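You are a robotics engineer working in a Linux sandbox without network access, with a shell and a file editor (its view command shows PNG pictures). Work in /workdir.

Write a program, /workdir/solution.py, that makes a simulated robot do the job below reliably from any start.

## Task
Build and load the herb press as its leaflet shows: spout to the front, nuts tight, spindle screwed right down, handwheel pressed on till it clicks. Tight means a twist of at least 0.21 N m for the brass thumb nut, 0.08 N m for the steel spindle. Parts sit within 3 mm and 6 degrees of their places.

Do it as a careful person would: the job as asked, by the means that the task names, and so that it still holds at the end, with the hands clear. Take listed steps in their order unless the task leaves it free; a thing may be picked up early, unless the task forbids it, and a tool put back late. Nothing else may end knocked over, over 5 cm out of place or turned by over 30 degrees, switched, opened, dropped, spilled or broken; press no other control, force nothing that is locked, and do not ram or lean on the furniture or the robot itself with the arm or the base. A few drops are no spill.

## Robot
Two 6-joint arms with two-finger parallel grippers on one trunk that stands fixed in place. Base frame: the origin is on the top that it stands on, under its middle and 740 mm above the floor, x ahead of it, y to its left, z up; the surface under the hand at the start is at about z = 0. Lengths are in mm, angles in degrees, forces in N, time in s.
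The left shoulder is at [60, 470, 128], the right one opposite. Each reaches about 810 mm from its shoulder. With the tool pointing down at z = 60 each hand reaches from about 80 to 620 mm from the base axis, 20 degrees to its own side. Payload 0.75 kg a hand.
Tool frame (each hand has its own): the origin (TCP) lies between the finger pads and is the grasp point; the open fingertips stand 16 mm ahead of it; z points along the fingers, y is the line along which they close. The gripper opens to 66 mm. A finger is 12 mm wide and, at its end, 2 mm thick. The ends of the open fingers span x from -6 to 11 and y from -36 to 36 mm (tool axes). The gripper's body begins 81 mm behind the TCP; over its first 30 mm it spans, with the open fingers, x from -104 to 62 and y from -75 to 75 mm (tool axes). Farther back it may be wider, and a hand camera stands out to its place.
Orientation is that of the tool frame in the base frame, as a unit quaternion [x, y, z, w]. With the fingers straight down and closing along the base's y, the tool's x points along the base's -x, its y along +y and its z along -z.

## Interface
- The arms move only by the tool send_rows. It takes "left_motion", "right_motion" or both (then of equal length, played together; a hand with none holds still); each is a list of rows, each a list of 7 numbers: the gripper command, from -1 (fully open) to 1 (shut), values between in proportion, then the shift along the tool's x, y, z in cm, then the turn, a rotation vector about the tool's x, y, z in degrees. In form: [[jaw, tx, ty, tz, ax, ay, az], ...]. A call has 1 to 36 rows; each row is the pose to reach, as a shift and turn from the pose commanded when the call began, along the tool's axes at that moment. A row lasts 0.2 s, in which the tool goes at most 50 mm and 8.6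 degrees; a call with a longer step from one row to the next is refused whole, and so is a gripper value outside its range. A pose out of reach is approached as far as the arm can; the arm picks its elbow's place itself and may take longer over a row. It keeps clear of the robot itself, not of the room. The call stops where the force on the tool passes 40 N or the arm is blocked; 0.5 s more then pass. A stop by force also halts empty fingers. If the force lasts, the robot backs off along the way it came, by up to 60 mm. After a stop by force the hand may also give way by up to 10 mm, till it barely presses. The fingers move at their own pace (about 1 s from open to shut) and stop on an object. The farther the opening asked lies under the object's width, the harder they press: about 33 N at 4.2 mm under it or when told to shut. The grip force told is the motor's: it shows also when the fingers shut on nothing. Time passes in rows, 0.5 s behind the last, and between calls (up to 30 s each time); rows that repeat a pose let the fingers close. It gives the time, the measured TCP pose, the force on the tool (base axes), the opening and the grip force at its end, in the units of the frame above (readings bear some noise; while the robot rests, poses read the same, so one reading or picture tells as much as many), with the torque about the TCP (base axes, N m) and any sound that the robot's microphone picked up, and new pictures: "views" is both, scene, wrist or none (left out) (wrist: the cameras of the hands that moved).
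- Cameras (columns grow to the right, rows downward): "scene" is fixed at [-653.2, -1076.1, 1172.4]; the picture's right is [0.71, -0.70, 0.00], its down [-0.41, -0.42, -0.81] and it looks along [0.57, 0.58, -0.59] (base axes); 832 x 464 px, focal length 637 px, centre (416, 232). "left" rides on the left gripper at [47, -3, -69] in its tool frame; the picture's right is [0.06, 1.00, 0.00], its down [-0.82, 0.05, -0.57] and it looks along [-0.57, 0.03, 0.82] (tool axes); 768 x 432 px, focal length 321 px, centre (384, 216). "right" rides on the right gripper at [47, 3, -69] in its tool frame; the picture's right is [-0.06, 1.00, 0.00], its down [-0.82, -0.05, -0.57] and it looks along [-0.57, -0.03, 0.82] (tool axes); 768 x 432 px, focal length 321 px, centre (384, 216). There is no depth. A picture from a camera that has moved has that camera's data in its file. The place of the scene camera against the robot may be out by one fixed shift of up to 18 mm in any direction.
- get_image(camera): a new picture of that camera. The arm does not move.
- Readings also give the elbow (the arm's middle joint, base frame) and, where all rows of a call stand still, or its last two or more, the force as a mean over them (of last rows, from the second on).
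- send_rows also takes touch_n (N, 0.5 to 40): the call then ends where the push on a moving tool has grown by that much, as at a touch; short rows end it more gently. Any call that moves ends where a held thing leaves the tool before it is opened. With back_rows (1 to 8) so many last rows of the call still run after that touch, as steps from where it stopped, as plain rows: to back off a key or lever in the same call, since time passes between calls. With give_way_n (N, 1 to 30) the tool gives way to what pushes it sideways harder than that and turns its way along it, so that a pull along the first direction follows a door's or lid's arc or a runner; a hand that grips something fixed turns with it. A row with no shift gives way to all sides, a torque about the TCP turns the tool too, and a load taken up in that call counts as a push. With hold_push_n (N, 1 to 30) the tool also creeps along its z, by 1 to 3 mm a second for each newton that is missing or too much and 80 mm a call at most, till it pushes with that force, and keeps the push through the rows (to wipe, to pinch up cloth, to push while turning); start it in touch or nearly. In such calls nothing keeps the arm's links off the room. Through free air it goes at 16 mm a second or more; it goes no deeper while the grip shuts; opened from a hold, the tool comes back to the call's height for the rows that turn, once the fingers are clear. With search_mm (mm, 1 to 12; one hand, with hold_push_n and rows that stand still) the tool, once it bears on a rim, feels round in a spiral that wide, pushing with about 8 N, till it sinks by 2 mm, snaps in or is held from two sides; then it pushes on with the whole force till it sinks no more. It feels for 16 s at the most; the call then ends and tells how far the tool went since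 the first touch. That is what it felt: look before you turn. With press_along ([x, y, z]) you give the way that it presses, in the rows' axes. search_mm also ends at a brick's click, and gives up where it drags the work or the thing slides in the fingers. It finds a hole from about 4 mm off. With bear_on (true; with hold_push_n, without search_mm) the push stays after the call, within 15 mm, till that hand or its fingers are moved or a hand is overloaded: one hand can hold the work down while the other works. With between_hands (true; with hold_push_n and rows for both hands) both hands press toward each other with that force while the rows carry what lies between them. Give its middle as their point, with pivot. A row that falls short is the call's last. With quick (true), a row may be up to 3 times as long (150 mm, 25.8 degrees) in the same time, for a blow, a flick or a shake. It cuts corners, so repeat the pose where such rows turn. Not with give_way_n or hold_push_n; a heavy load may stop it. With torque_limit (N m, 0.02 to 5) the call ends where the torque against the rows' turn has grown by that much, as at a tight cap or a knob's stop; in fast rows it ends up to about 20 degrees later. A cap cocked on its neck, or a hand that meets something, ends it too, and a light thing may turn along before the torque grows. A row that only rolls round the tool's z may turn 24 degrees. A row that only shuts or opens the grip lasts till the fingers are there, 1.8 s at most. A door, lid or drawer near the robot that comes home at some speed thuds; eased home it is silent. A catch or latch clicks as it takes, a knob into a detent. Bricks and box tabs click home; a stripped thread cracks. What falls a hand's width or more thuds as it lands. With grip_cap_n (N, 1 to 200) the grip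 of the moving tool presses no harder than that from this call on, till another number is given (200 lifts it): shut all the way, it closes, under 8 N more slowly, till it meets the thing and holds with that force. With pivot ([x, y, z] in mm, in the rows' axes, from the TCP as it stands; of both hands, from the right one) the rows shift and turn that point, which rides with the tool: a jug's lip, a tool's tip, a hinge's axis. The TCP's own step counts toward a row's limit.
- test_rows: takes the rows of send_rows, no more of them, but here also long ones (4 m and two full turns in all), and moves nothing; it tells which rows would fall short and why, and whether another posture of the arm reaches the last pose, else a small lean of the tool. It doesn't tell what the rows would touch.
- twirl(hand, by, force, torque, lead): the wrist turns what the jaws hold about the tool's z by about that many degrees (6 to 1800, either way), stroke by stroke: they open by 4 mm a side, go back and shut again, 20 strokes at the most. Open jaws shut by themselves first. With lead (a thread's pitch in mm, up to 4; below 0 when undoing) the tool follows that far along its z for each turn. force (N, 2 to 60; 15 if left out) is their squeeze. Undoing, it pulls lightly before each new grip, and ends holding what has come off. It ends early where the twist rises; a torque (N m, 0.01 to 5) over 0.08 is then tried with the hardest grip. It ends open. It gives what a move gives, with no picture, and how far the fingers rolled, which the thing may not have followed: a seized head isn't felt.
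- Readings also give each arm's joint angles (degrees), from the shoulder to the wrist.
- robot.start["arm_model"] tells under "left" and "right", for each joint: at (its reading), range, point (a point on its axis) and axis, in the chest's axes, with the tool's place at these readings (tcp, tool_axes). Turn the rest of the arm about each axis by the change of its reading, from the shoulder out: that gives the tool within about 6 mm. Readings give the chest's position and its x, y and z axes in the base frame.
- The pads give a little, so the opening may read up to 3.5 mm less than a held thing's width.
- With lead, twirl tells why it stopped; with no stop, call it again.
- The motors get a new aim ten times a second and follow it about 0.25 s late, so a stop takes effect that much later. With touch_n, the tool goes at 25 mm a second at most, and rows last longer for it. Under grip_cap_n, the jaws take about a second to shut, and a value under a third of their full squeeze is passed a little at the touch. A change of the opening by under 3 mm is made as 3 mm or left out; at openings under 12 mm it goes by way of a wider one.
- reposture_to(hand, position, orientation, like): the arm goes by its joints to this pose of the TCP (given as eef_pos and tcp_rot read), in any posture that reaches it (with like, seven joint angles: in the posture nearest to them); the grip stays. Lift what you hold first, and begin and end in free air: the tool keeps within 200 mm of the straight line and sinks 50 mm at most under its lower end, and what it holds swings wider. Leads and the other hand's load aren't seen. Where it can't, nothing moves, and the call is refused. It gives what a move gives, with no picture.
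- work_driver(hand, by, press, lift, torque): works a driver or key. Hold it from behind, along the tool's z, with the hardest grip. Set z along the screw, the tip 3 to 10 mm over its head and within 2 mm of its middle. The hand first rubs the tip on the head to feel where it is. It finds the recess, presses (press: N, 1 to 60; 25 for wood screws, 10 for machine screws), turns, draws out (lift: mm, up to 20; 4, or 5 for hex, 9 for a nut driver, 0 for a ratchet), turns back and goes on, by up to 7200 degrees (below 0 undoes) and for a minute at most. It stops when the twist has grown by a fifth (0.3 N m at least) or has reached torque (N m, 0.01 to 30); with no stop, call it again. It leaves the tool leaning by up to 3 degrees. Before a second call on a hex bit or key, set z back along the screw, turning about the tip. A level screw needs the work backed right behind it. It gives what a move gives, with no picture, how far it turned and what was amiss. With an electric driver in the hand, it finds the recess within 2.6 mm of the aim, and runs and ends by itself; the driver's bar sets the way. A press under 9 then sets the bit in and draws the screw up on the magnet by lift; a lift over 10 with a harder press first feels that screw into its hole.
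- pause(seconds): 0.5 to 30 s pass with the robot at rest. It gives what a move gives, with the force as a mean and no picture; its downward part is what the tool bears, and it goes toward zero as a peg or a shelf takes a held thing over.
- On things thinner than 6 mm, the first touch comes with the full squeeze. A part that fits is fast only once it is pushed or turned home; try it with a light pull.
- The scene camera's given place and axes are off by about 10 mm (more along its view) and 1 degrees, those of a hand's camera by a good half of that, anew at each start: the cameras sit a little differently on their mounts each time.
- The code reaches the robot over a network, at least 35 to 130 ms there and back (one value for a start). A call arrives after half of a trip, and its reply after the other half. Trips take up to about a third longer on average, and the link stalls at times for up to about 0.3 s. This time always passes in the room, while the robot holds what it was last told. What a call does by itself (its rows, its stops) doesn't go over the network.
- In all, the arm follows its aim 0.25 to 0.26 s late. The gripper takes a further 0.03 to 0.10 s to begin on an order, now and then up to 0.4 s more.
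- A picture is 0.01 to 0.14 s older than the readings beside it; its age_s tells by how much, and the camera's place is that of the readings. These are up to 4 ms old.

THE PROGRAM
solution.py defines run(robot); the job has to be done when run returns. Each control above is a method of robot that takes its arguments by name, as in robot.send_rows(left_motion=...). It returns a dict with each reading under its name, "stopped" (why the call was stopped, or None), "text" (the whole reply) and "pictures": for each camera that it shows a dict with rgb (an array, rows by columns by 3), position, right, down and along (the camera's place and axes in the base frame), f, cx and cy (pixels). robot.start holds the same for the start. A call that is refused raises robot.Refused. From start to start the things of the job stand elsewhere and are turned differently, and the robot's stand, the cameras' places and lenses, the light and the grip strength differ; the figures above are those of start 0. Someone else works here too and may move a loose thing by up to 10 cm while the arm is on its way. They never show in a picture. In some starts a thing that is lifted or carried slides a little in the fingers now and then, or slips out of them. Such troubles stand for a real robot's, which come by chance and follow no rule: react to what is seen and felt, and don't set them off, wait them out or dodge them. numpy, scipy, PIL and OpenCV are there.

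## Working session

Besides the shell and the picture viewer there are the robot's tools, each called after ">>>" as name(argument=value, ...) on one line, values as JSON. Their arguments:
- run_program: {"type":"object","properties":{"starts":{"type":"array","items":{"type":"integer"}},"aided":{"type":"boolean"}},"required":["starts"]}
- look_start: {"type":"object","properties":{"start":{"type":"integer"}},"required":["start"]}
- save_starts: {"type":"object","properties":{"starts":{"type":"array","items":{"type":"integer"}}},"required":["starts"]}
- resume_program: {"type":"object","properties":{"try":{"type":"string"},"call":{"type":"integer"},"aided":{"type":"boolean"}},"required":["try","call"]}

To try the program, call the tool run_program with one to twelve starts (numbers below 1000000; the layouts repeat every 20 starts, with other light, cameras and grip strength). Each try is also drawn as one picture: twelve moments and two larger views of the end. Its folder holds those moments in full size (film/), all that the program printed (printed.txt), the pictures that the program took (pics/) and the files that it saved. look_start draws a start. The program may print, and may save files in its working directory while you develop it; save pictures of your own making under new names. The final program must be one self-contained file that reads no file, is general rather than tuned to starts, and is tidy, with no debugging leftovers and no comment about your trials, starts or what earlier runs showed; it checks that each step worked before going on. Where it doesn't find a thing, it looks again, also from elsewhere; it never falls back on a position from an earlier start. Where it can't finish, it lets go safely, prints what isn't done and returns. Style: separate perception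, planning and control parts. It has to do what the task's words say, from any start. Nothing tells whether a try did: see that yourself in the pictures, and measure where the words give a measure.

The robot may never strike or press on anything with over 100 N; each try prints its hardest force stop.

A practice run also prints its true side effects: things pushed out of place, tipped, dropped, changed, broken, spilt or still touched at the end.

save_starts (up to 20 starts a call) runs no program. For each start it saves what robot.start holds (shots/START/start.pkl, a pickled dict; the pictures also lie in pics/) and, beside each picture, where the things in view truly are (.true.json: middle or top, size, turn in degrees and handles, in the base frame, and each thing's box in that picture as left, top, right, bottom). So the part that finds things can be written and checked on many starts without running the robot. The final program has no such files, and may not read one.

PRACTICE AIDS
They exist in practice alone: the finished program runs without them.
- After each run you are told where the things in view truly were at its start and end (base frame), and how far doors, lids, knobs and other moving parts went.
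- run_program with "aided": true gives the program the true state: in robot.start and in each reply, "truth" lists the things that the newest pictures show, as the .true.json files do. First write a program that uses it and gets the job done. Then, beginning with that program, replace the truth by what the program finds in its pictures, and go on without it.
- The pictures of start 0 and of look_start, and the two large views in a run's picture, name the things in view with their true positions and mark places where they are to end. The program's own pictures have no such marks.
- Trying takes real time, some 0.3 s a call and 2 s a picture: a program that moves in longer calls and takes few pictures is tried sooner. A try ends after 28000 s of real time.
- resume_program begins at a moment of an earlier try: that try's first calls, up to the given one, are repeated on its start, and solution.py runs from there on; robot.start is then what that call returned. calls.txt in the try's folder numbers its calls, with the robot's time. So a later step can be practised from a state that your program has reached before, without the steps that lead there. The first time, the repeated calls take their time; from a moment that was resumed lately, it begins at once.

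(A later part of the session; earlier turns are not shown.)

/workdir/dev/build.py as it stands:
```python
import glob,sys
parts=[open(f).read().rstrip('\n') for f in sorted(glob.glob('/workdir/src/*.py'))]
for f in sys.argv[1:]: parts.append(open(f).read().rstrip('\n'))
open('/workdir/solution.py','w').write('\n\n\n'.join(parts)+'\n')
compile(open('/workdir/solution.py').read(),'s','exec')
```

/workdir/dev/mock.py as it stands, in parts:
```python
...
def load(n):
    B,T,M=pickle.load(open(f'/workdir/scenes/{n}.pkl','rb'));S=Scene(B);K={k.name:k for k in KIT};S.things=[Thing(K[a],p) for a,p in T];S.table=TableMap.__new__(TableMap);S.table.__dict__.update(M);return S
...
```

```bash
cd /workdir && nproc; for s in 3 10 13 r037_start4; do (OMP_NUM_THREADS=1 timeout 500 python3 dev/mock.py $s 2>&1 | tail -2 | cut -c1-400) & done; wait
```

```text
2
The press is built and loaded.
13 pan:r30 siev:l0 cyli:l0 bag:l8 divi:l0 bag:l25 ram:r-35 pill:l0 pill:l0 cros:l8 nut:l0 nut:l0 nut:l0 nut:l0 spin:l52 spin:l0 hand:l0 (80, 'bag:l25') calls 538 cpu 31
The press is built and loaded.
3 pan:l20 siev:l0 cyli:r-16 bag:r16 divi:l0 bag:r16 ram:r16 pill:l0 pill:l25 cros:r25 nut:l-3 nut:l0 nut:l-16 nut:r0 spin:l-91@174,299 spin:l-52 spin:l0 hand:l8 (119, 'siev:l0') calls 565 cpu 34
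Stopped: the spindle can't be moved out of the way. Not done: drip pan, sieve, cylinder, herb bag, divider, herb bag, ram, pillar, pillar, crossbeam, thumb nut, thumb nut, spindle, handwheel.
r037_start4  None calls 42 cpu 34
The press is built and loaded.
10 pan:r20 siev:l0 cyli:r-16 bag:r16 divi:l0 bag:r16 ram:r16 pill:l0 pill:l25 cros:l8 nut:l0 nut:l0 nut:l-16 nut:r0 spin:l-91@174,119 spin:l-45 spin:l0 hand:l0 (119, 'siev:l0') calls 566 cpu 35
```

```bash
cd /workdir && python3 - <<'E'
import pickle,numpy as np
np.set_printoptions(precision=1,suppress=True)
B,T,M=pickle.load(open('scenes/r037_start4.pkl','rb'))
print(B[:3,3]);[print(n,p[:3,3]-B[:3,3],p[:3,2]) for n,p in T if n=='spindle']
E
head -16 runs/037_start4/trace.txt | grep spindle; head -16 runs/053_start24/trace.txt | grep spindle; cat src/c3_finding.py
```

```text
[347.6 -49.    0. ]
spindle [0. 0. 0.] [0. 0. 1.]
   spindle [0.0 0.0 0.0][0.0 0.0 0.0]
   spindle [108.8 166.4 4.6][-53.4 -18.8 -160.6] 
# ======================================================================================
# Perception: finding the press, the parts and the bare table
# ======================================================================================

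TABLE_LOW, TABLE_HIGH = np.array([0.0, -600.0]), np.array([760.0, 600.0])


def level_grid(low, high, step, z):
    xs, ys = (np.arange(a, b, step) for a, b in zip(low, high))
    return np.stack(np.broadcast_arrays(xs[:, None], ys[None, :], float(z)), axis=-1)


def likeness(tones, ranges):
    """How well colours match these ranges, from 0 to 1."""
    low, high = np.transpose(ranges)
    excess = np.maximum(np.maximum(low - tones, tones - high), 0) / [0.045, 0.055, 0.12]
    return np.exp(-0.5 * (excess ** 2).sum(axis=-1))


def edge_field(image):
    """The edges of an image as complex numbers: strength from 0 to 1, at twice their angle."""
    slope = cv2.Sobel(image, -1, 1, 0) + 1j * cv2.Sobel(image, -1, 0, 1)
    doubled = (slope ** 2).reshape(*image.shape[:2], -1).sum(axis=2)
    return doubled / (np.abs(doubled) + 0.35)


def level_maps(shots, points, ranges):
    """Lays the shots onto a level grid; gives their mean likeness to a colour, and their mean edges."""
    colour, edges, count = (np.zeros(points.shape[:2], kind) for kind in (float, complex, float))
    for shot in shots:
        seen = shot.sees(points)
        if seen.any():
            window = ndimage.find_objects(seen.astype(int))[0]
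            tones = shot.tones(points[window])
            weight = ndimage.binary_erosion(seen[window]) * 1e5 / ((points[window] - shot.eye) ** 2).sum(axis=2)
            colour[window] += weight * likeness(tones, ranges)
            edges[window] += weight * edge_field(tones * [2, 2, 1])
            count[window] += weight
    return colour / np.maximum(count, 0.3), edges / np.maximum(count, 0.3)


def correlate(image, kernel):
    return cv2.filter2D(image.astype(np.float32), -1, kernel.astype(np.float32), borderType=cv2.BORDER_CONSTANT)


def learn_wood(camera, shots):
    """Takes the commonest colour on the table's plane as that of its wood."""
    camera.wood = np.zeros(3)
    points = level_grid((100, -400), (500, 400), 10, 0).reshape(-1, 3)
    tones = np.vstack([shot.tones(points[shot.sees(points)]) for shot in shots])
    for _ in range(3):
        camera.wood = np.median(tones, axis=0)
        tones = tones[np.linalg.norm((tones - camera.wood) * [1, 1, 0.3], axis=1) < 0.2]


def blue_plate(shots):
    """The rough pose of the base, from where the shots show most blue; None if there is too little."""
    points = level_grid(TABLE_LOW, TABLE_HIGH, 4, PLATE_TOP)
    blue = level_maps(shots, points, DEEP_BLUE)[0]
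    plate, found = np.pad(np.ones((29, 47)), ((14, 14), (5, 5))) / (29 * 47), []
    for yaw in range(-40, 41, 5):
        share = correlate(blue, ndimage.rotate(plate, yaw, reshape=False, order=1))
        cell = np.unravel_index(share.argmax(), share.shape)
        found.append((share[cell] - 0.002 * abs(yaw), frame(points[cell] * [1, 1, 0], rot_z(yaw * DEG))))
    share, pose = max(found, key=lambda item: item[0])
    return pose if share > 0.45 else None


def base_bodies(pose):
    return [Body(shape, pose) for shape in BASE_SHAPES]


def sight_base(shot, base, blockers=()):
    """Teaches a hand where it is from the base in its picture; tells whether the base was seen."""
    calibration, tcp = shot.camera.calibration, shot.tool[:3, 3]
    width = 9 if len(calibration.sightings) < 3 else 4
    fit = fit_bodies(shot, base_bodies(base), tcp, 2 * shot.doubt(tcp), blockers, width, tries=4)
    if fit.score < (0.42 if fit.count >= 70 else 0.55) or fit.count < 35:
        return False
    calibration.add(shot.q, inverse(fit.motion) @ shot.tool, fit.information)
    shot.update()
    return True


def calibrate(camera, shots, rough, base):
    """Calibrates a hand from its shots of the base, which it has seen at about the rough pose."""
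    shots = sorted(shots, key=lambda shot: -len(outline(shot, base_bodies(rough))))
    fits = [fit_bodies(shot, base_bodies(rough), rough[:3, 3], spread(9, 3), width=9, tries=4) for shot in shots[:3]]
    fit, first = max(zip(fits, shots), key=lambda pair: pair[0].score * pair[0].count ** 0.25)
    if fit.score < 0.38:
        return False
    camera.calibration.add(first.q, base @ inverse(fit.motion @ rough) @ first.tool, np.linalg.inv(spread(0.5, 0.2)))
    for shot in shots:
        shot.update()
        sight_base(shot, base)
    return len(camera.calibration.sightings) > 2


@functools.lru_cache(maxsize=None)
def stencils(kind, tilt, step):
    """For each way that a part may face: its yaw and the kernels that match its patch, surround and rim from above."""
    found, fine = [], 3
    for yaw in np.arange(0, 1 if kind.round and plumb(rot_y(tilt)) else 360, 7.5) * DEG:
        body = Body(kind.shape, frame(rotation=rot_z(yaw) @ rot_y(tilt)))
        half = int(np.abs(body.cloud[:, :2]).max() / step) + 6
        reach = (half + (fine - 1) / (2 * fine)) * step
        cells = level_grid((-reach, -reach), (reach + 0.1, reach + 0.1), step / fine, 0)
        covered = body.crossed(1e5 * UP, cells.reshape(-1, 3) - 1e5 * UP, 2.0).reshape(cells.shape[:2])
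        inside = cv2.resize(ndimage.binary_fill_holes(covered) * 1.0, (2 * half + 1,) * 2, interpolation=cv2.INTER_AREA)
        around = ndimage.binary_dilation(inside > 0, iterations=3) & (inside == 0)
        rim = edge_field(0.2 * inside)
        found.append((yaw, inside / inside.sum(), around / around.sum(), rim / np.abs(rim).sum()))
    return found


def proposals(shots, kind, rest, low, high, count, step=2.5):
    """Poses, resting as given, at which the shots show a patch of the kind's colour and outline."""
    tilt = round(tilt_of(rest), 3)
    points = level_grid(low, high, step, carry(rest, (0, 0, kind.face if tilt < 0.1 else kind.height / 2))[2])
    colour, edges = level_maps(shots, points, kind.tone_at(rest))
    best, yaws = np.zeros((2, *colour.shape))
    for yaw, patch, around, rim in stencils(kind, tilt, step):
        match = np.maximum(correlate(edges.real, rim.real) + correlate(edges.imag, rim.imag), 0)
        score = match * (correlate(colour, patch) + 0.12) * (1 - 0.9 * correlate(colour, around)) ** 2
        best, yaws = np.maximum(score, best), np.where(score > best, yaw, yaws)
    peaks = np.argwhere((best == ndimage.maximum_filter(best, 9)) & (best > max(0.015, 0.3 * best.max())))
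    peaks = sorted(map(tuple, peaks), key=lambda cell: -best[cell])[:count]
    return [frame(points[cell] * [1, 1, 0], rot_z(yaws[cell])) @ rest for cell in peaks]


def face_likeness(shot, thing, blockers=()):
    """How well the colour where the thing shows matches its kind; None if too little of it is in view."""
    cloud, upright = thing.kind.shape.cloud, tilt_of(thing.pose) < 0.3
    points = cloud[cloud[:, 2] > thing.kind.face - 10] if upright else cloud
    points = carry(thing.pose, points * [0.85, 0.85, 1])
    points = points[shot.sees(points, blockers)]
    return likeness(shot.tones(points), thing.kind.tone_at(thing.pose)).mean() if len(points) > 8 else None


def bare_around(shot, thing, blockers):
    """How much of what a shot shows around a thing is wood, as it is around a loose part."""
    outward = (carry(thing.pose, thing.kind.shape.corners) - thing.middle) * [1, 1, 0]
    points = thing.middle * [1, 1, 0] + outward + 14 * unit(outward)
    tones = shot.tones(points[shot.sees(points, [*blockers, thing.body])])
    wooden = np.max([likeness(tones, wood) for wood in (WOOD, SHADED_WOOD, DARK_WOOD)], axis=0)
    return wooden.mean() if len(tones) else 1.0


def best_shots(shots, thing, blockers):
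    """The few shots that show most of a thing, best first."""
    shown = [(len(outline(shot, [thing.body], blockers)) / np.linalg.norm(thing.middle - shot.eye) ** 0.5, k)
             for k, shot in enumerate(shots) if shot.within(shot.project(thing.middle)[0], -40)]
    return [shots[k] for size, k in sorted(shown, reverse=True)[:3] if size > 0.5 * max(shown)[0]]


def confirm(shots, thing, blockers):
    """Fits a proposed thing in the shots that show it best; gives a score and the thing."""
    kind, pose = thing.kind, thing.pose
    plain = kind.round and plumb(pose)
    scores, twists = [], []
    for shot in best_shots(shots, thing, blockers):
        cov = spread((2.5, 2.5, 1.2), (0.3, 0.3, 0.1 if plain else 6)) + shot.doubt(thing.middle)
        fit = fit_bodies(shot, [thing.body], thing.middle, cov, blockers, 4, 2, size_doubt=0.01)
        colour = face_likeness(shot, Thing(kind, fit.motion @ pose), blockers)
        if fit.count > 20 and colour is not None:
            doubts = 0.3 + 1.4 * colour, 0.5 + 0.7 * bare_around(shot, thing, blockers), fit.seen / 0.3
            scores.append(fit.balanced * np.minimum(doubts, 1).prod())
            twists.append(twist_between(pose, fit.motion @ pose))
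    if not scores:
        return 0.0, thing
    twist = np.average(twists, axis=0, weights=np.power(scores, 4) + 1e-9) * [1, 1, 0, 0, 0, not plain]
    return np.mean(scores), Thing(kind, displaced(pose, twist))


def triangulate(shots, thing, blockers):
    """Fits a thing that may lie on or against something, at any height and tilt, to one shot after the other."""
    thing, cov = Thing(thing.kind, thing.pose), spread((5, 5, 8), 9)
    for _ in range(2):
        for shot in best_shots(shots, thing, blockers):
            doubt = shot.doubt(thing.middle)
            fit = fit_bodies(shot, [thing.body], thing.middle, cov + doubt, blockers, 6, size_doubt=0.01)
            noise = np.linalg.inv(0.1 * fit.information + np.linalg.inv(spread(100, 90))) + doubt
            cov = np.linalg.inv(np.linalg.inv(cov) + np.linalg.inv(noise))
            thing.pose = fit.motion @ thing.pose
    if thing.kind.round:
        thing.pose = thing.pose @ frame(rotation=rot_z(np.arctan2(thing.pose[2, 1], thing.pose[2, 0])))
    return thing


def matches(shots, kind, rests, known, count, low, high):
    """Places where a part may rest that leave room for the known bodies, as (score, thing), best first."""
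    found = [confirm(shots, Thing(kind, pose), known)
             for rest in rests for pose in proposals(shots, kind, rest, low, high, count)
             if not any(body.distance(carry(pose, [(0, 0, kind.face - 2)]))[0] < 4 for body in known)]
    return sorted(found, key=lambda match: -match[0])


def find_laid_out(shots, kind, count, known):
    """So many parts of a kind that rest as they are laid out for the job; doubtful ones count as lost."""
    rests, chosen = [frame(kind.level * UP), *kind.tipped * (kind is SPINDLE)], []
    for score, thing in matches(shots, kind, rests, known, count + 4, TABLE_LOW, TABLE_HIGH):
        if all(np.linalg.norm(thing.middle - other.middle) > 1.6 * kind.radius for other in chosen):
            chosen.append(Thing(kind, thing.pose, lost=score < 0.34))
    anywhere = frame((*(TABLE_LOW + TABLE_HIGH) / 2, 0))
    return (chosen + [Thing(kind, anywhere, lost=True) for _ in range(count)])[:count]


def guesses(shots, kind, known, centre, reach):
    """A few different ways in which a part may rest near a point; those that lie come both ways round."""
    found = []
    for _, thing in matches(shots, kind, kind.rests, known, 5, centre[:2] - reach, centre[:2] + reach):
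        if len(found) < 7 and not any(np.linalg.norm(thing.middle - other.middle) < 25
                                      and abs(thing.pose[2, 2] - other.pose[2, 2]) < 0.01 for other in found):
            found.append(thing)
            if not plumb(thing.pose) and len(kind.twins) <= 24:
                found.append(Thing(kind, motion(np.r_[0, 0, 0, np.pi * UP], thing.middle) @ thing.pose))
    return found


def find_stray(shots, lost, known, table, centre, reach):
    """The score and the likeliest pose, however it rests, of a lost thing within reach of a point.

    The place is that of the best match; of the poses at that place, the one that explains most edges wins.
    A match counts for less where the thing was missed before, and on a leaflet, which shows such things too.
    """
    kind, found = lost.kind, [(0.0, lost)]
    siblings = [Thing(kind, body.pose).middle for body in known if body.shape is kind.shape]
    for thing in guesses(shots, kind, known, centre, reach):
        free = triangulate(shots, thing, known)
        shift = free.middle - thing.middle
        shift[2] = max(shift[2], -thing.body.bounds[0][2]) * (abs(shift[2]) > 4)
        for trust, option in ((1.0, Thing(kind, shifted(thing.pose, shift))), (0.92, free)):
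            score, option = confirm(shots, option, known)
            trust *= 0.8 ** sum(np.linalg.norm(option.middle - miss) < 12 for miss in lost.misses[:-1])
            trust *= 0.5 if table.leaflet_at(option.middle) else 1
            if option.body.bounds[0][2] > -4 and all(np.linalg.norm(option.middle - other) > 14 for other in siblings):
                found.append((trust * score, option))
    score, best = max(found, key=lambda match: match[0])
    shots = best_shots(shots, best, known)
    rivals = [((share - 0.2) * sum(len(outline(shot, [thing.body], known)) for shot in shots), thing.pose)
              for share, thing in found if share >= 0.8 * score and np.linalg.norm(thing.middle - best.middle) < 20]
    return score, max(rivals, key=lambda rival: rival[0])[1]


class TableMap:
    """Where the table is bare, and how high whatever else stands on it may be."""

    STEP, CLUTTER_HEIGHT, BLOCK_HEIGHT, LEAFLET_HEIGHT, LEAFLET_SLOPE = 6.0, 85.0, 42.0, 280.0, 1.45

    def __init__(self, shots, known):
        self.points = level_grid(TABLE_LOW, TABLE_HIGH, self.STEP, 0)
        bare, board, seen = np.zeros((3, *self.points.shape[:2]), bool)
        for shot in shots:
            visible = shot.sees(self.points, known)
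            for cells, tone, z in ((bare, WOOD, 0), (board, DARK_WOOD, BOARD_TOP)):
                alike = ndimage.uniform_filter(likeness(shot.tones(self.points + z * UP), tone), 2) > 0.5
                cells |= ndimage.binary_opening(alike & visible, np.ones((3, 3)))
            seen |= visible
        beside = cKDTree(np.vstack([body.cloud[:, :2] for body in known])).query(self.points[..., :2])[0]
        board = ndimage.binary_dilation(ndimage.binary_closing(board, iterations=3)) & ~bare
        labels, _ = ndimage.label(ndimage.binary_closing(bare | (beside < 16)))
        clear = labels == np.bincount(labels[labels > 0]).argmax()
        self.room = ndimage.distance_transform_edt(clear & ~board) * self.STEP
        clutter = ndimage.binary_opening(~clear & seen)
        self.height = np.maximum(self.CLUTTER_HEIGHT * ndimage.binary_opening(clutter & ~board),
                                 board * np.where(beside < 36, BOARD_TOP, self.BLOCK_HEIGHT))
        self.leaflets = self._find_leaflets(clutter, level_maps(shots, self.points, STEEL)[0])
        run = (np.cumsum(self.leaflets, axis=0)[self.leaflets] + 1) * self.STEP
        self.height[self.leaflets] = np.minimum(self.LEAFLET_SLOPE * run, self.LEAFLET_HEIGHT)
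        self.cloud = self._outer_points()

    def _find_leaflets(self, clutter, pale):
        """The large, pale patches of clutter: leaflets that lean away from the robot."""
        labels, count = ndimage.label(clutter)
        found = [label for label in range(1, count + 1)
                 if (labels == label).any(axis=1).sum() * self.STEP > 130 and pale[labels == label].mean() > 0.3]
        return ndimage.binary_dilation(np.isin(labels, found))

    def _outer_points(self):
        height = self.height[::2, ::2]
        lowest = ndimage.minimum_filter(height, 3)
        return np.array([(x, y, z) for (x, y, _), low, high in
                         zip(self.points[::2, ::2][height > 0], lowest[height > 0], height[height > 0])
                         for z in np.arange(high, low - 1e-3, -14)]).reshape(-1, 3)

    def _cell(self, point):
        cell = np.round((point[:2] - TABLE_LOW) / self.STEP).astype(int)
        return tuple(np.clip(cell, 0, np.array(self.room.shape) - 1))

    def room_at(self, point):
        """The distance from a point to the nearest place that isn't plain table."""
        return self.room[self._cell(point)]

    def leaflet_at(self, point):
        return self.leaflets[self._cell(point)] and self.height[self._cell(point)] > 35
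```

```bash
cd /workdir && rm scenes/r037_start4.pkl && python3 dev/build.py && cp solution.py /tmp/solution_v2.py && rm -rf /tmp/src_v2 && cp -r src /tmp/src_v2
```

```text
(no output)
```

>>> run_program(starts=[5003,6010,7000,8007])

```text
start 5003: the program ran to its end; ended at 1420 s after 882 calls; force stops 0; side effects: none; picture: runs/054_start5003/film.png
truly, at the start (base frame, mm): drip pan middle [461.0, 59.0, 10.0], turned 170.0 degrees; brass sieve middle [337.0, 310.0, 27.0], turned -80.0 degrees; perforated cylinder middle [299.0, -123.0, 30.0], turned 78.0 degrees; herb bag middle [221.0, -127.0, 10.0], turned -120.0 degrees; white divider middle [351.0, 231.0, 25.0], turned -80.0 degrees; herb bag middle [469.0, -159.0, 10.0], turned -103.0 degrees; steel ram middle [531.0, -228.0, 15.0], turned -165.0 degrees; black pillar middle [472.0, 333.0, 59.0], turned -80.0 degrees; black pillar middle [482.0, 277.0, 59.0], turned -80.0 degrees; blue crossbeam middle [139.0, -79.0, 9.0], turned 101.0 degrees; brass thumb nut middle [407.0, 329.0, 18.0], turned -80.0 degrees; brass thumb nut middle [416.0, 280.0, 18.0], turned -80.0 degrees; steel spindle middle [449.0, 152.0, 11.0], turned 135.0 degrees; red handwheel middle [145.0, 192.0, 9.0], turned -36.0 degrees; green sprayer middle [280.0, -405.0, 46.0], turned -59.0 degrees; wooden parts board middle [406.0, 276.0, 20.0], turned -80.0 degrees
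truly, at the end (base frame, mm): drip pan middle [339.0, 50.0, 24.0], turned -88.0 degrees; brass sieve middle [350.0, 50.0, 23.0], turned -95.0 degrees; perforated cylinder middle [349.0, 49.0, 53.0], turned -59.0 degrees; steel ram middle [350.0, 48.0, 83.0], turned 180.0 degrees; black pillar middle [349.0, 122.0, 63.0], turned -111.0 degrees; black pillar middle [349.0, -22.0, 63.0], turned -114.0 degrees; blue crossbeam middle [349.0, 50.0, 121.0], turned 90.0 degrees; brass thumb nut middle [350.0, 122.0, 137.0], turned -125.0 degrees; brass thumb nut middle [350.0, -22.0, 137.0], turned 22.0 degrees; red handwheel middle [349.0, 50.0, 173.0], turned 10.0 degrees; green sprayer middle [280.0, -455.0, 46.0], turned -28.0 degrees; green sprayer middle [230.0, -455.0, 46.0], turned 65.0 degrees; green sprayer middle [280.0, -405.0, 46.0], turned -59.0 degrees; green sprayer middle [280.0, -505.0, 46.0], turned 3.0 degrees; green sprayer middle [230.0, -405.0, 46.0], turned 34.0 degrees; green sprayer middle [230.0, -505.0, 46.0], turned 96.0 degrees
Trying again: the cylinder is not where it was.
Trying again: the thumb nut slipped from the fingers.
The thumb nut is tightened to 0.41 N m.
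The thumb nut is tightened to 0.36 N m.
Trying again: the spindle slipped from the fingers.
The spindle is tightened to 0.25 N m.
The handwheel has clicked home.
The press is built and loaded.

start 6010: the program ran to its end; ended at 1180 s after 750 calls; force stops 0; side effects: none; picture: runs/054_start6010/film.png
truly, at the start (base frame, mm): drip pan middle [459.0, -83.0, 10.0], turned -4.0 degrees; brass sieve middle [343.0, 351.0, 27.0], turned -94.0 degrees; perforated cylinder middle [232.0, -262.0, 30.0], turned 130.0 degrees; herb bag middle [324.0, -270.0, 10.0], turned 31.0 degrees; white divider middle [338.0, 271.0, 25.0], turned -94.0 degrees; herb bag middle [359.0, -165.0, 10.0], turned -124.0 degrees; steel ram middle [597.0, -223.0, 15.0], turned 165.0 degrees; black pillar middle [480.0, 342.0, 59.0], turned -94.0 degrees; black pillar middle [476.0, 285.0, 59.0], turned -94.0 degrees; blue crossbeam middle [225.0, -25.0, 9.0], turned -107.0 degrees; brass thumb nut middle [415.0, 353.0, 18.0], turned -94.0 degrees; brass thumb nut middle [412.0, 303.0, 18.0], turned -94.0 degrees; steel spindle middle [444.0, 187.0, 11.0], turned -104.0 degrees; red handwheel middle [228.0, 264.0, 9.0], turned -25.0 degrees; green sprayer middle [280.0, -405.0, 46.0], turned -59.0 degrees; green sprayer middle [230.0, -405.0, 46.0], turned 34.0 degrees
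truly, at the end (base frame, mm): drip pan middle [338.0, 50.0, 24.0], turned -91.0 degrees; brass sieve middle [349.0, 50.0, 23.0], turned -124.0 degrees; perforated cylinder middle [350.0, 50.0, 53.0], turned -95.0 degrees; steel ram middle [350.0, 49.0, 83.0], turned 165.0 degrees; black pillar middle [350.0, -22.0, 63.0], turned -121.0 degrees; blue crossbeam middle [350.0, 50.0, 121.0], turned -90.0 degrees; brass thumb nut middle [350.0, 122.0, 137.0], turned -145.0 degrees; brass thumb nut middle [350.0, -22.0, 137.0], turned 51.0 degrees; steel spindle middle [350.0, 50.0, 137.0], turned -123.0 degrees; red handwheel middle [350.0, 50.0, 173.0], turned 34.0 degrees; green sprayer middle [280.0, -455.0, 46.0], turned -28.0 degrees; green sprayer middle [230.0, -455.0, 46.0], turned 65.0 degrees; green sprayer middle [280.0, -405.0, 46.0], turned -59.0 degrees; green sprayer middle [230.0, -405.0, 46.0], turned 34.0 degrees; green sprayer middle [280.0, -505.0, 46.0], turned 3.0 degrees; green sprayer middle [230.0, -505.0, 46.0], turned 96.0 degrees
The thumb nut is tightened to 0.39 N m.
The thumb nut is tightened to 0.39 N m.
The spindle is tightened to 0.23 N m.
The handwheel has clicked home.
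The press is built and loaded.

start 7000: the program ran to its end; ended at 1171 s after 742 calls; force stops 0; side effects: none; picture: runs/054_start7000/film.png
truly, at the start (base frame, mm): drip pan middle [142.0, -177.0, 10.0], turned -128.0 degrees; brass sieve middle [348.0, 334.0, 27.0], turned -92.0 degrees; perforated cylinder middle [261.0, -24.0, 30.0], turned 30.0 degrees; herb bag middle [474.0, 65.0, 10.0], turned 128.0 degrees; white divider middle [346.0, 254.0, 25.0], turned -92.0 degrees; herb bag middle [475.0, -361.0, 10.0], turned -87.0 degrees; steel ram middle [305.0, -103.0, 15.0], turned 4.0 degrees; black pillar middle [485.0, 330.0, 59.0], turned -92.0 degrees; black pillar middle [483.0, 273.0, 59.0], turned -92.0 degrees; blue crossbeam middle [406.0, -154.0, 9.0], turned -103.0 degrees; brass thumb nut middle [420.0, 339.0, 18.0], turned -92.0 degrees; brass thumb nut middle [419.0, 289.0, 18.0], turned -92.0 degrees; steel spindle middle [425.0, 234.0, 47.0], turned -92.0 degrees; red handwheel middle [176.0, 199.0, 9.0], turned 58.0 degrees; wooden parts board middle [409.0, 287.0, 20.0], turned -92.0 degrees; green sprayer middle [280.0, -405.0, 46.0], turned -59.0 degrees
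truly, at the end (base frame, mm): drip pan middle [340.0, 50.0, 24.0], turned -90.0 degrees; brass sieve middle [350.0, 50.0, 23.0], turned -113.0 degrees; perforated cylinder middle [350.0, 49.0, 53.0], turned 14.0 degrees; steel ram middle [350.0, 49.0, 83.0], turned 19.0 degrees; black pillar middle [350.0, 122.0, 63.0], turned -122.0 degrees; black pillar middle [350.0, -22.0, 63.0], turned -120.0 degrees; blue crossbeam middle [349.0, 50.0, 121.0], turned 90.0 degrees; brass thumb nut middle [350.0, 122.0, 137.0], turned -142.0 degrees; brass thumb nut middle [350.0, -22.0, 137.0], turned -81.0 degrees; steel spindle middle [349.0, 50.0, 137.0], turned -122.0 degrees; red handwheel middle [349.0, 50.0, 173.0], turned 58.0 degrees; green sprayer middle [280.0, -455.0, 46.0], turned -28.0 degrees; green sprayer middle [230.0, -455.0, 46.0], turned 65.0 degrees; green sprayer middle [280.0, -405.0, 46.0], turned -59.0 degrees; green sprayer middle [280.0, -505.0, 46.0], turned 3.0 degrees; green sprayer middle [230.0, -405.0, 46.0], turned 34.0 degrees
Trying again: the sieve slipped from the fingers.
The thumb nut is tightened to 0.41 N m.
The thumb nut is tightened to 0.36 N m.
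The spindle is tightened to 0.26 N m.
The handwheel has clicked home.
The press is built and loaded.

start 8007: the program ran to its end; ended at 1244 s after 783 calls; force stops 0; side effects: none; picture: runs/054_start8007/film.png
truly, at the start (base frame, mm): drip pan middle [284.0, -278.0, 10.0], turned -105.0 degrees; brass sieve middle [323.0, 272.0, 27.0], turned -88.0 degrees; perforated cylinder middle [432.0, -239.0, 30.0], turned -92.0 degrees; herb bag middle [463.0, 42.0, 10.0], turned 150.0 degrees; white divider middle [326.0, 192.0, 25.0], turned -88.0 degrees; herb bag middle [483.0, -365.0, 10.0], turned -111.0 degrees; steel ram middle [549.0, -258.0, 15.0], turned 149.0 degrees; black pillar middle [460.0, 276.0, 59.0], turned -88.0 degrees; black pillar middle [462.0, 219.0, 59.0], turned -88.0 degrees; blue crossbeam middle [167.0, -78.0, 9.0], turned 142.0 degrees; brass thumb nut middle [414.0, 283.0, 18.0], turned -145.0 degrees; brass thumb nut middle [397.0, 231.0, 18.0], turned -88.0 degrees; steel spindle middle [407.0, 177.0, 47.0], turned -88.0 degrees; red handwheel middle [119.0, 101.0, 9.0], turned 160.0 degrees; wooden parts board middle [387.0, 229.0, 20.0], turned -88.0 degrees; green sprayer middle [280.0, -505.0, 46.0], turned -59.0 degrees
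truly, at the end (base frame, mm): drip pan middle [339.0, -50.0, 24.0], turned -89.0 degrees; brass sieve middle [349.0, -50.0, 23.0], turned -88.0 degrees; perforated cylinder middle [349.0, -50.0, 53.0], turned -77.0 degrees; steel ram middle [349.0, -50.0, 83.0], turned -31.0 degrees; black pillar middle [350.0, -123.0, 63.0], turned -148.0 degrees; black pillar middle [349.0, 22.0, 63.0], turned -118.0 degrees; blue crossbeam middle [350.0, -51.0, 121.0], turned -90.0 degrees; brass thumb nut middle [350.0, 22.0, 137.0], turned 166.0 degrees; brass thumb nut middle [350.0, -122.0, 137.0], turned 133.0 degrees; steel spindle middle [350.0, -51.0, 137.0], turned -102.0 degrees; red handwheel middle [350.0, -51.0, 173.0], turned -140.0 degrees; green sprayer middle [280.0, -505.0, 46.0], turned -59.0 degrees; green sprayer middle [230.0, -505.0, 46.0], turned 34.0 degrees; green sprayer middle [280.0, -555.0, 46.0], turned -28.0 degrees; green sprayer middle [230.0, -555.0, 46.0], turned 65.0 degrees; white roller ball middle [245.0, 430.0, 19.0], turned 90.0 degrees
Trying again: the drip pan is not where it was.
The thumb nut is tightened to 0.36 N m.
The thumb nut is tightened to 0.33 N m.
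The spindle is tightened to 0.25 N m.
The handwheel has clicked home.
The press is built and loaded.
```

View /workdir/runs/054_start5003/film.png

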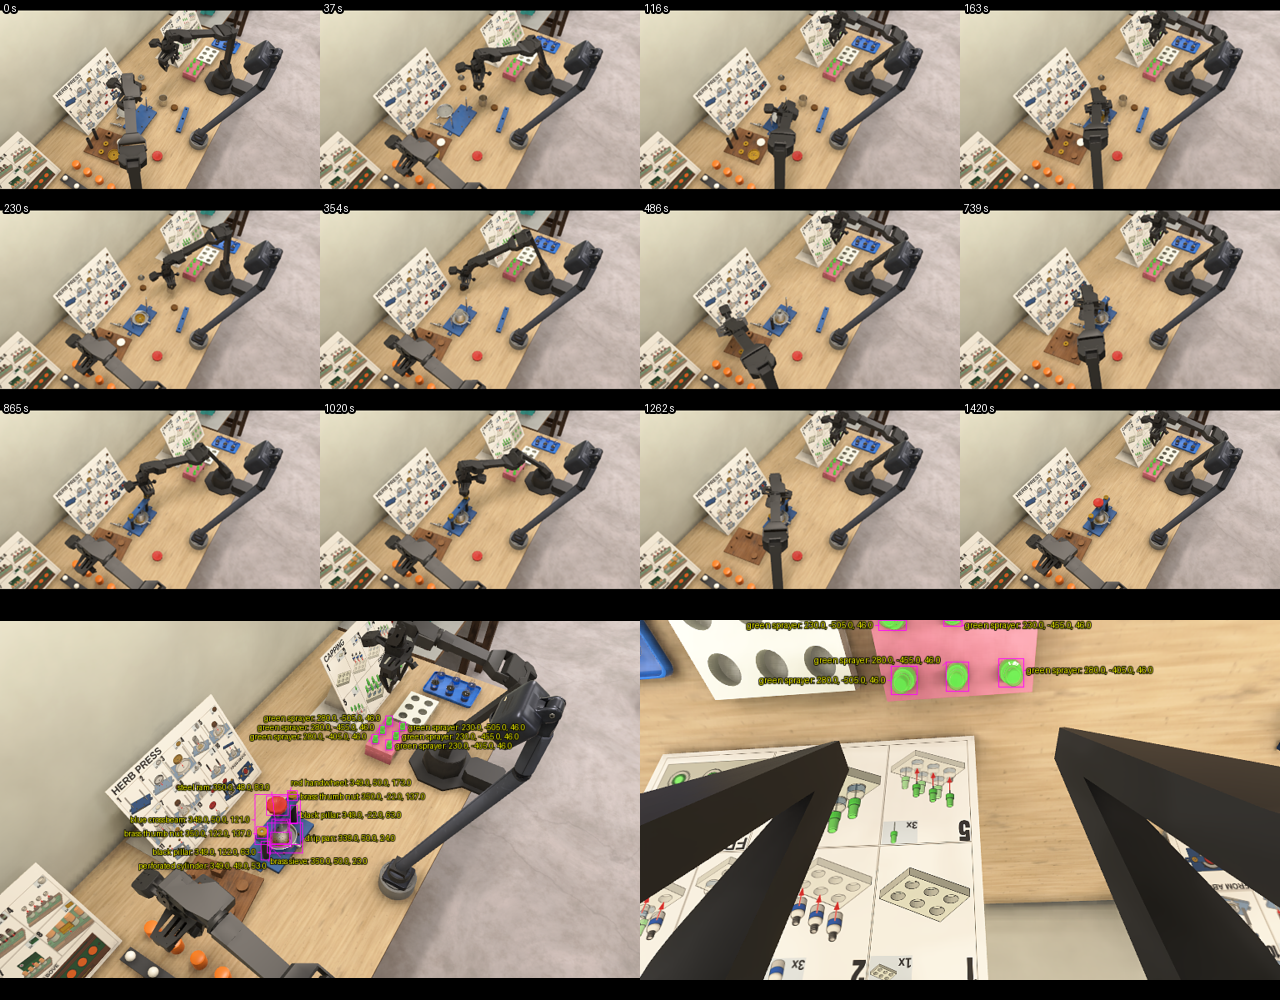

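```bash
ls /workdir/runs/054_start5003/film /workdir/start0/pics; ls /workdir
```

```text
/workdir/runs/054_start5003/film:
00_0s.png
01_37s.png
02_116s.png
03_163s.png
04_230s.png
05_354s.png
06_486s.png
07_739s.png
08_865s.png
09_1020s.png
10_1262s.png
11_1420s.png

/workdir/start0/pics:
000_left.json
000_left.png
000_right.json
000_right.png
000_scene.json
000_scene.png
dev
pics
runs
scenes
shots
solution.py
src
start0
tab.py
```

>>> run_program(starts=[9001,10005,11011,12018,13019,14002])

```text
start 9001: the program ran to its end; ended at 1208 s after 760 calls; force stops 0; side effects: none; picture: runs/055_start9001/film.png
truly, at the start (base frame, mm): drip pan middle [245.0, -232.0, 10.0], turned -160.0 degrees; brass sieve middle [306.0, 306.0, 27.0], turned -81.0 degrees; perforated cylinder middle [106.0, 23.0, 30.0], turned -101.0 degrees; herb bag middle [397.0, -267.0, 10.0], turned 109.0 degrees; white divider middle [318.0, 227.0, 25.0], turned -81.0 degrees; herb bag middle [368.0, -176.0, 10.0], turned -155.0 degrees; steel ram middle [468.0, -10.0, 15.0], turned 61.0 degrees; black pillar middle [441.0, 326.0, 59.0], turned -81.0 degrees; black pillar middle [450.0, 270.0, 59.0], turned -81.0 degrees; blue crossbeam middle [182.0, -58.0, 9.0], turned -10.0 degrees; brass thumb nut middle [370.0, 331.0, 18.0], turned 69.0 degrees; brass thumb nut middle [384.0, 274.0, 18.0], turned -81.0 degrees; steel spindle middle [400.0, 222.0, 47.0], turned -81.0 degrees; red handwheel middle [183.0, 135.0, 9.0], turned -26.0 degrees; green sprayer middle [280.0, -455.0, 46.0], turned -59.0 degrees; green sprayer middle [230.0, -455.0, 46.0], turned 34.0 degrees
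truly, at the end (base frame, mm): drip pan middle [339.0, -1.0, 24.0], turned -90.0 degrees; brass sieve middle [349.0, 0.0, 23.0], turned 174.0 degrees; perforated cylinder middle [350.0, 1.0, 53.0], turned 95.0 degrees; steel ram middle [350.0, 1.0, 83.0], turned -29.0 degrees; black pillar middle [349.0, -72.0, 63.0], turned -96.0 degrees; black pillar middle [350.0, 73.0, 63.0], turned -111.0 degrees; blue crossbeam middle [350.0, 0.0, 121.0], turned -90.0 degrees; brass thumb nut middle [350.0, 72.0, 137.0], turned 7.0 degrees; brass thumb nut middle [350.0, -72.0, 137.0], turned -39.0 degrees; red handwheel middle [350.0, 0.0, 173.0], turned 5.0 degrees; green sprayer middle [280.0, -455.0, 46.0], turned -59.0 degrees; green sprayer middle [230.0, -455.0, 46.0], turned 34.0 degrees; green sprayer middle [280.0, -505.0, 46.0], turned -28.0 degrees; green sprayer middle [230.0, -505.0, 46.0], turned 65.0 degrees; green sprayer middle [280.0, -555.0, 46.0], turned 3.0 degrees; green sprayer middle [230.0, -555.0, 46.0], turned 96.0 degrees
The thumb nut is tightened to 0.32 N m.
The thumb nut is tightened to 0.35 N m.
The spindle is tightened to 0.31 N m.
The handwheel has clicked home.
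The press is built and loaded.

start 10005: the program ran to its end; ended at 1177 s after 745 calls; force stops 0; side effects: none; picture: runs/055_start10005/film.png
truly, at the start (base frame, mm): drip pan middle [199.0, -193.0, 10.0], turned -20.0 degrees; brass sieve middle [331.0, 315.0, 27.0], turned -96.0 degrees; perforated cylinder middle [342.0, -210.0, 30.0], turned -147.0 degrees; herb bag middle [482.0, -35.0, 10.0], turned 118.0 degrees; white divider middle [322.0, 236.0, 25.0], turned -96.0 degrees; herb bag middle [408.0, -123.0, 10.0], turned 23.0 degrees; steel ram middle [472.0, -229.0, 15.0], turned -92.0 degrees; black pillar middle [467.0, 300.0, 59.0], turned -96.0 degrees; black pillar middle [461.0, 243.0, 59.0], turned -96.0 degrees; blue crossbeam middle [182.0, 73.0, 9.0], turned 126.0 degrees; brass thumb nut middle [403.0, 314.0, 18.0], turned -96.0 degrees; brass thumb nut middle [398.0, 264.0, 18.0], turned -96.0 degrees; steel spindle middle [400.0, 210.0, 47.0], turned -96.0 degrees; red handwheel middle [197.0, 285.0, 9.0], turned 57.0 degrees; green sprayer middle [280.0, -405.0, 46.0], turned -59.0 degrees; green sprayer middle [230.0, -405.0, 46.0], turned 34.0 degrees
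truly, at the end (base frame, mm): drip pan middle [338.0, 50.0, 24.0], turned -89.0 degrees; brass sieve middle [350.0, 50.0, 23.0], turned -111.0 degrees; perforated cylinder middle [350.0, 49.0, 53.0], turned -12.0 degrees; steel ram middle [349.0, 49.0, 83.0], turned -77.0 degrees; black pillar middle [350.0, -22.0, 63.0], turned -126.0 degrees; black pillar middle [350.0, 123.0, 63.0], turned -111.0 degrees; blue crossbeam middle [349.0, 49.0, 121.0], turned 90.0 degrees; brass thumb nut middle [350.0, 122.0, 137.0], turned -161.0 degrees; brass thumb nut middle [350.0, -22.0, 137.0], turned -85.0 degrees; steel spindle middle [349.0, 49.0, 137.0], turned -81.0 degrees; red handwheel middle [349.0, 49.0, 173.0], turned 57.0 degrees; green sprayer middle [280.0, -455.0, 46.0], turned -28.0 degrees; green sprayer middle [230.0, -455.0, 46.0], turned 65.0 degrees; green sprayer middle [280.0, -405.0, 46.0], turned -59.0 degrees; green sprayer middle [280.0, -505.0, 46.0], turned 3.0 degrees; green sprayer middle [230.0, -405.0, 46.0], turned 34.0 degrees
Trying again: the crossbeam is not where it was.
The thumb nut is tightened to 0.38 N m.
The thumb nut is tightened to 0.33 N m.
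The spindle is tightened to 0.34 N m.
The handwheel has clicked home.
The press is built and loaded.

start 11011: the program ran to its end; ended at 1175 s after 752 calls; force stops 0; side effects: none; picture: runs/055_start11011/film.png
truly, at the start (base frame, mm): drip pan middle [225.0, -193.0, 10.0], turned 175.0 degrees; brass sieve middle [327.0, 372.0, 27.0], turned -88.0 degrees; perforated cylinder middle [394.0, -164.0, 30.0], turned -42.0 degrees; herb bag middle [469.0, -71.0, 10.0], turned -167.0 degrees; white divider middle [330.0, 292.0, 25.0], turned -88.0 degrees; herb bag middle [362.0, -328.0, 10.0], turned -53.0 degrees; steel ram middle [474.0, -214.0, 15.0], turned 1.0 degrees; black pillar middle [464.0, 378.0, 59.0], turned -88.0 degrees; black pillar middle [466.0, 321.0, 59.0], turned -88.0 degrees; blue crossbeam middle [186.0, 62.0, 9.0], turned -69.0 degrees; brass thumb nut middle [398.0, 382.0, 18.0], turned -88.0 degrees; brass thumb nut middle [401.0, 332.0, 18.0], turned -88.0 degrees; steel spindle middle [411.0, 278.0, 47.0], turned -88.0 degrees; red handwheel middle [222.0, 220.0, 9.0], turned 133.0 degrees; green sprayer middle [280.0, -405.0, 46.0], turned -59.0 degrees; green sprayer middle [230.0, -405.0, 46.0], turned 34.0 degrees
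truly, at the end (base frame, mm): drip pan middle [339.0, 49.0, 24.0], turned -87.0 degrees; brass sieve middle [349.0, 50.0, 23.0], turned -102.0 degrees; perforated cylinder middle [349.0, 50.0, 53.0], turned 94.0 degrees; steel ram middle [349.0, 49.0, 83.0], turned 16.0 degrees; black pillar middle [350.0, 123.0, 63.0], turned -118.0 degrees; black pillar middle [350.0, -22.0, 63.0], turned -133.0 degrees; blue crossbeam middle [350.0, 50.0, 121.0], turned -90.0 degrees; brass thumb nut middle [350.0, -22.0, 137.0], turned 104.0 degrees; brass thumb nut middle [350.0, 122.0, 137.0], turned -104.0 degrees; red handwheel middle [350.0, 50.0, 173.0], turned 127.0 degrees; green sprayer middle [280.0, -455.0, 46.0], turned -28.0 degrees; green sprayer middle [230.0, -455.0, 46.0], turned 65.0 degrees; green sprayer middle [280.0, -405.0, 46.0], turned -59.0 degrees; green sprayer middle [230.0, -405.0, 46.0], turned 34.0 degrees; green sprayer middle [280.0, -505.0, 46.0], turned 3.0 degrees; green sprayer middle [230.0, -505.0, 46.0], turned 96.0 degrees
The thumb nut is tightened to 0.34 N m.
The thumb nut is tightened to 0.32 N m.
The spindle is tightened to 0.27 N m.
Trying again: the handwheel slipped from the fingers.
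The handwheel has clicked home.
The press is built and loaded.

start 12018: the program ran to its end; ended at 1333 s after 847 calls; force stops 0; side effects: none; picture: runs/055_start12018/film.png
truly, at the start (base frame, mm): drip pan middle [145.0, -35.0, 10.0], turned 85.0 degrees; brass sieve middle [330.0, 378.0, 27.0], turned -94.0 degrees; perforated cylinder middle [463.0, -196.0, 30.0], turned -129.0 degrees; herb bag middle [611.0, -239.0, 10.0], turned 11.0 degrees; white divider middle [324.0, 298.0, 25.0], turned -94.0 degrees; herb bag middle [429.0, -296.0, 10.0], turned -157.0 degrees; steel ram middle [457.0, 3.0, 15.0], turned 77.0 degrees; black pillar middle [466.0, 368.0, 59.0], turned -94.0 degrees; black pillar middle [462.0, 312.0, 59.0], turned -94.0 degrees; blue crossbeam middle [135.0, 93.0, 9.0], turned -173.0 degrees; brass thumb nut middle [402.0, 380.0, 18.0], turned -94.0 degrees; brass thumb nut middle [398.0, 330.0, 18.0], turned -94.0 degrees; steel spindle middle [403.0, 276.0, 47.0], turned -94.0 degrees; red handwheel middle [195.0, 226.0, 9.0], turned -65.0 degrees; wooden parts board middle [388.0, 329.0, 20.0], turned -94.0 degrees; green sprayer middle [280.0, -405.0, 46.0], turned -59.0 degrees
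truly, at the end (base frame, mm): drip pan middle [339.0, 50.0, 24.0], turned -91.0 degrees; brass sieve middle [350.0, 50.0, 23.0], turned -109.0 degrees; perforated cylinder middle [349.0, 50.0, 53.0], turned 20.0 degrees; steel ram middle [350.0, 51.0, 83.0], turned 93.0 degrees; black pillar middle [350.0, 122.0, 63.0], turned -139.0 degrees; black pillar middle [351.0, -22.0, 63.0], turned -140.0 degrees; blue crossbeam middle [349.0, 50.0, 121.0], turned -90.0 degrees; brass thumb nut middle [350.0, 122.0, 137.0], turned -157.0 degrees; brass thumb nut middle [350.0, -22.0, 137.0], turned -142.0 degrees; steel spindle middle [349.0, 50.0, 137.0], turned -123.0 degrees; red handwheel middle [349.0, 50.0, 173.0], turned -65.0 degrees; green sprayer middle [280.0, -455.0, 46.0], turned -28.0 degrees; green sprayer middle [230.0, -455.0, 46.0], turned 65.0 degrees; green sprayer middle [280.0, -405.0, 46.0], turned -59.0 degrees; green sprayer middle [230.0, -405.0, 46.0], turned 34.0 degrees; green sprayer middle [280.0, -505.0, 46.0], turned 3.0 degrees
The thumb nut is tightened to 0.34 N m.
The thumb nut is tightened to 0.34 N m.
The spindle is tightened to 0.28 N m.
The handwheel has clicked home.
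The press is built and loaded.

start 13019: the program ran to its end; ended at 1265 s after 806 calls; force stops 0; side effects: none; picture: runs/055_start13019/film.png
truly, at the start (base frame, mm): drip pan middle [250.0, -328.0, 10.0], turned 121.0 degrees; brass sieve middle [291.0, 243.0, 27.0], turned -97.0 degrees; perforated cylinder middle [102.0, -76.0, 30.0], turned 46.0 degrees; herb bag middle [410.0, -200.0, 10.0], turned 80.0 degrees; white divider middle [281.0, 164.0, 25.0], turned -97.0 degrees; herb bag middle [466.0, -27.0, 10.0], turned -23.0 degrees; steel ram middle [492.0, -354.0, 15.0], turned 101.0 degrees; black pillar middle [427.0, 226.0, 59.0], turned -97.0 degrees; black pillar middle [420.0, 170.0, 59.0], turned -97.0 degrees; blue crossbeam middle [241.0, -76.0, 9.0], turned -98.0 degrees; brass thumb nut middle [363.0, 241.0, 18.0], turned -97.0 degrees; brass thumb nut middle [357.0, 192.0, 18.0], turned -97.0 degrees; steel spindle middle [359.0, 137.0, 47.0], turned -97.0 degrees; red handwheel middle [138.0, 109.0, 9.0], turned 135.0 degrees; white roller ball middle [395.0, 430.0, 19.0], turned 90.0 degrees; white roller ball middle [470.0, 430.0, 19.0], turned 90.0 degrees
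truly, at the end (base frame, mm): drip pan middle [339.0, -50.0, 24.0], turned -90.0 degrees; brass sieve middle [350.0, -49.0, 23.0], turned -97.0 degrees; perforated cylinder middle [349.0, -50.0, 53.0], turned 61.0 degrees; steel ram middle [349.0, -50.0, 83.0], turned 116.0 degrees; black pillar middle [349.0, 23.0, 63.0], turned -127.0 degrees; black pillar middle [349.0, -122.0, 63.0], turned -141.0 degrees; blue crossbeam middle [350.0, -51.0, 121.0], turned -90.0 degrees; brass thumb nut middle [350.0, 22.0, 137.0], turned -147.0 degrees; brass thumb nut middle [350.0, -122.0, 137.0], turned 107.0 degrees; steel spindle middle [350.0, -51.0, 137.0], turned -112.0 degrees; red handwheel middle [350.0, -51.0, 173.0], turned -163.0 degrees; green sprayer middle [280.0, -505.0, 46.0], turned -59.0 degrees; green sprayer middle [230.0, -505.0, 46.0], turned 34.0 degrees; green sprayer middle [280.0, -555.0, 46.0], turned -28.0 degrees; green sprayer middle [230.0, -555.0, 46.0], turned 65.0 degrees; white roller ball middle [245.0, 430.0, 19.0], turned 90.0 degrees
The thumb nut is tightened to 0.40 N m.
The thumb nut is tightened to 0.41 N m.
The spindle is tightened to 0.44 N m.
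The handwheel has clicked home.
The press is built and loaded.

start 14002: the program ran to its end; ended at 1219 s after 791 calls; force stops 0; side effects: none; picture: runs/055_start14002/film.png
truly, at the start (base frame, mm): drip pan middle [250.0, -125.0, 10.0], turned 26.0 degrees; brass sieve middle [329.0, 321.0, 27.0], turned -89.0 degrees; perforated cylinder middle [463.0, 43.0, 30.0], turned -40.0 degrees; herb bag middle [467.0, -158.0, 10.0], turned -123.0 degrees; white divider middle [331.0, 241.0, 25.0], turned -89.0 degrees; herb bag middle [399.0, -288.0, 10.0], turned 134.0 degrees; steel ram middle [462.0, -59.0, 15.0], turned -113.0 degrees; black pillar middle [466.0, 324.0, 59.0], turned -89.0 degrees; black pillar middle [467.0, 267.0, 59.0], turned -89.0 degrees; blue crossbeam middle [186.0, 44.0, 9.0], turned 166.0 degrees; brass thumb nut middle [401.0, 330.0, 18.0], turned -89.0 degrees; brass thumb nut middle [402.0, 280.0, 18.0], turned -89.0 degrees; steel spindle middle [411.0, 226.0, 47.0], turned -89.0 degrees; red handwheel middle [214.0, 151.0, 9.0], turned 165.0 degrees; wooden parts board middle [392.0, 278.0, 20.0], turned -89.0 degrees; green sprayer middle [280.0, -405.0, 46.0], turned -59.0 degrees
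truly, at the end (base frame, mm): drip pan middle [339.0, 50.0, 24.0], turned -90.0 degrees; brass sieve middle [350.0, 50.0, 23.0], turned -103.0 degrees; perforated cylinder middle [351.0, 50.0, 53.0], turned 6.0 degrees; steel ram middle [351.0, 49.0, 83.0], turned -113.0 degrees; black pillar middle [350.0, -21.0, 63.0], turned -135.0 degrees; black pillar middle [350.0, 122.0, 63.0], turned -103.0 degrees; blue crossbeam middle [350.0, 51.0, 121.0], turned -90.0 degrees; brass thumb nut middle [350.0, 122.0, 137.0], turned -151.0 degrees; brass thumb nut middle [350.0, -22.0, 137.0], turned -76.0 degrees; steel spindle middle [350.0, 51.0, 137.0], turned -117.0 degrees; red handwheel middle [350.0, 51.0, 173.0], turned 165.0 degrees; green sprayer middle [280.0, -455.0, 46.0], turned -28.0 degrees; green sprayer middle [230.0, -455.0, 46.0], turned 65.0 degrees; green sprayer middle [280.0, -405.0, 46.0], turned -59.0 degrees; green sprayer middle [230.0, -405.0, 46.0], turned 34.0 degrees; green sprayer middle [280.0, -505.0, 46.0], turned 3.0 degrees
The thumb nut is tightened to 0.33 N m.
The thumb nut is tightened to 0.34 N m.
The spindle is tightened to 0.22 N m.
The handwheel has clicked home.
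The press is built and loaded.
```

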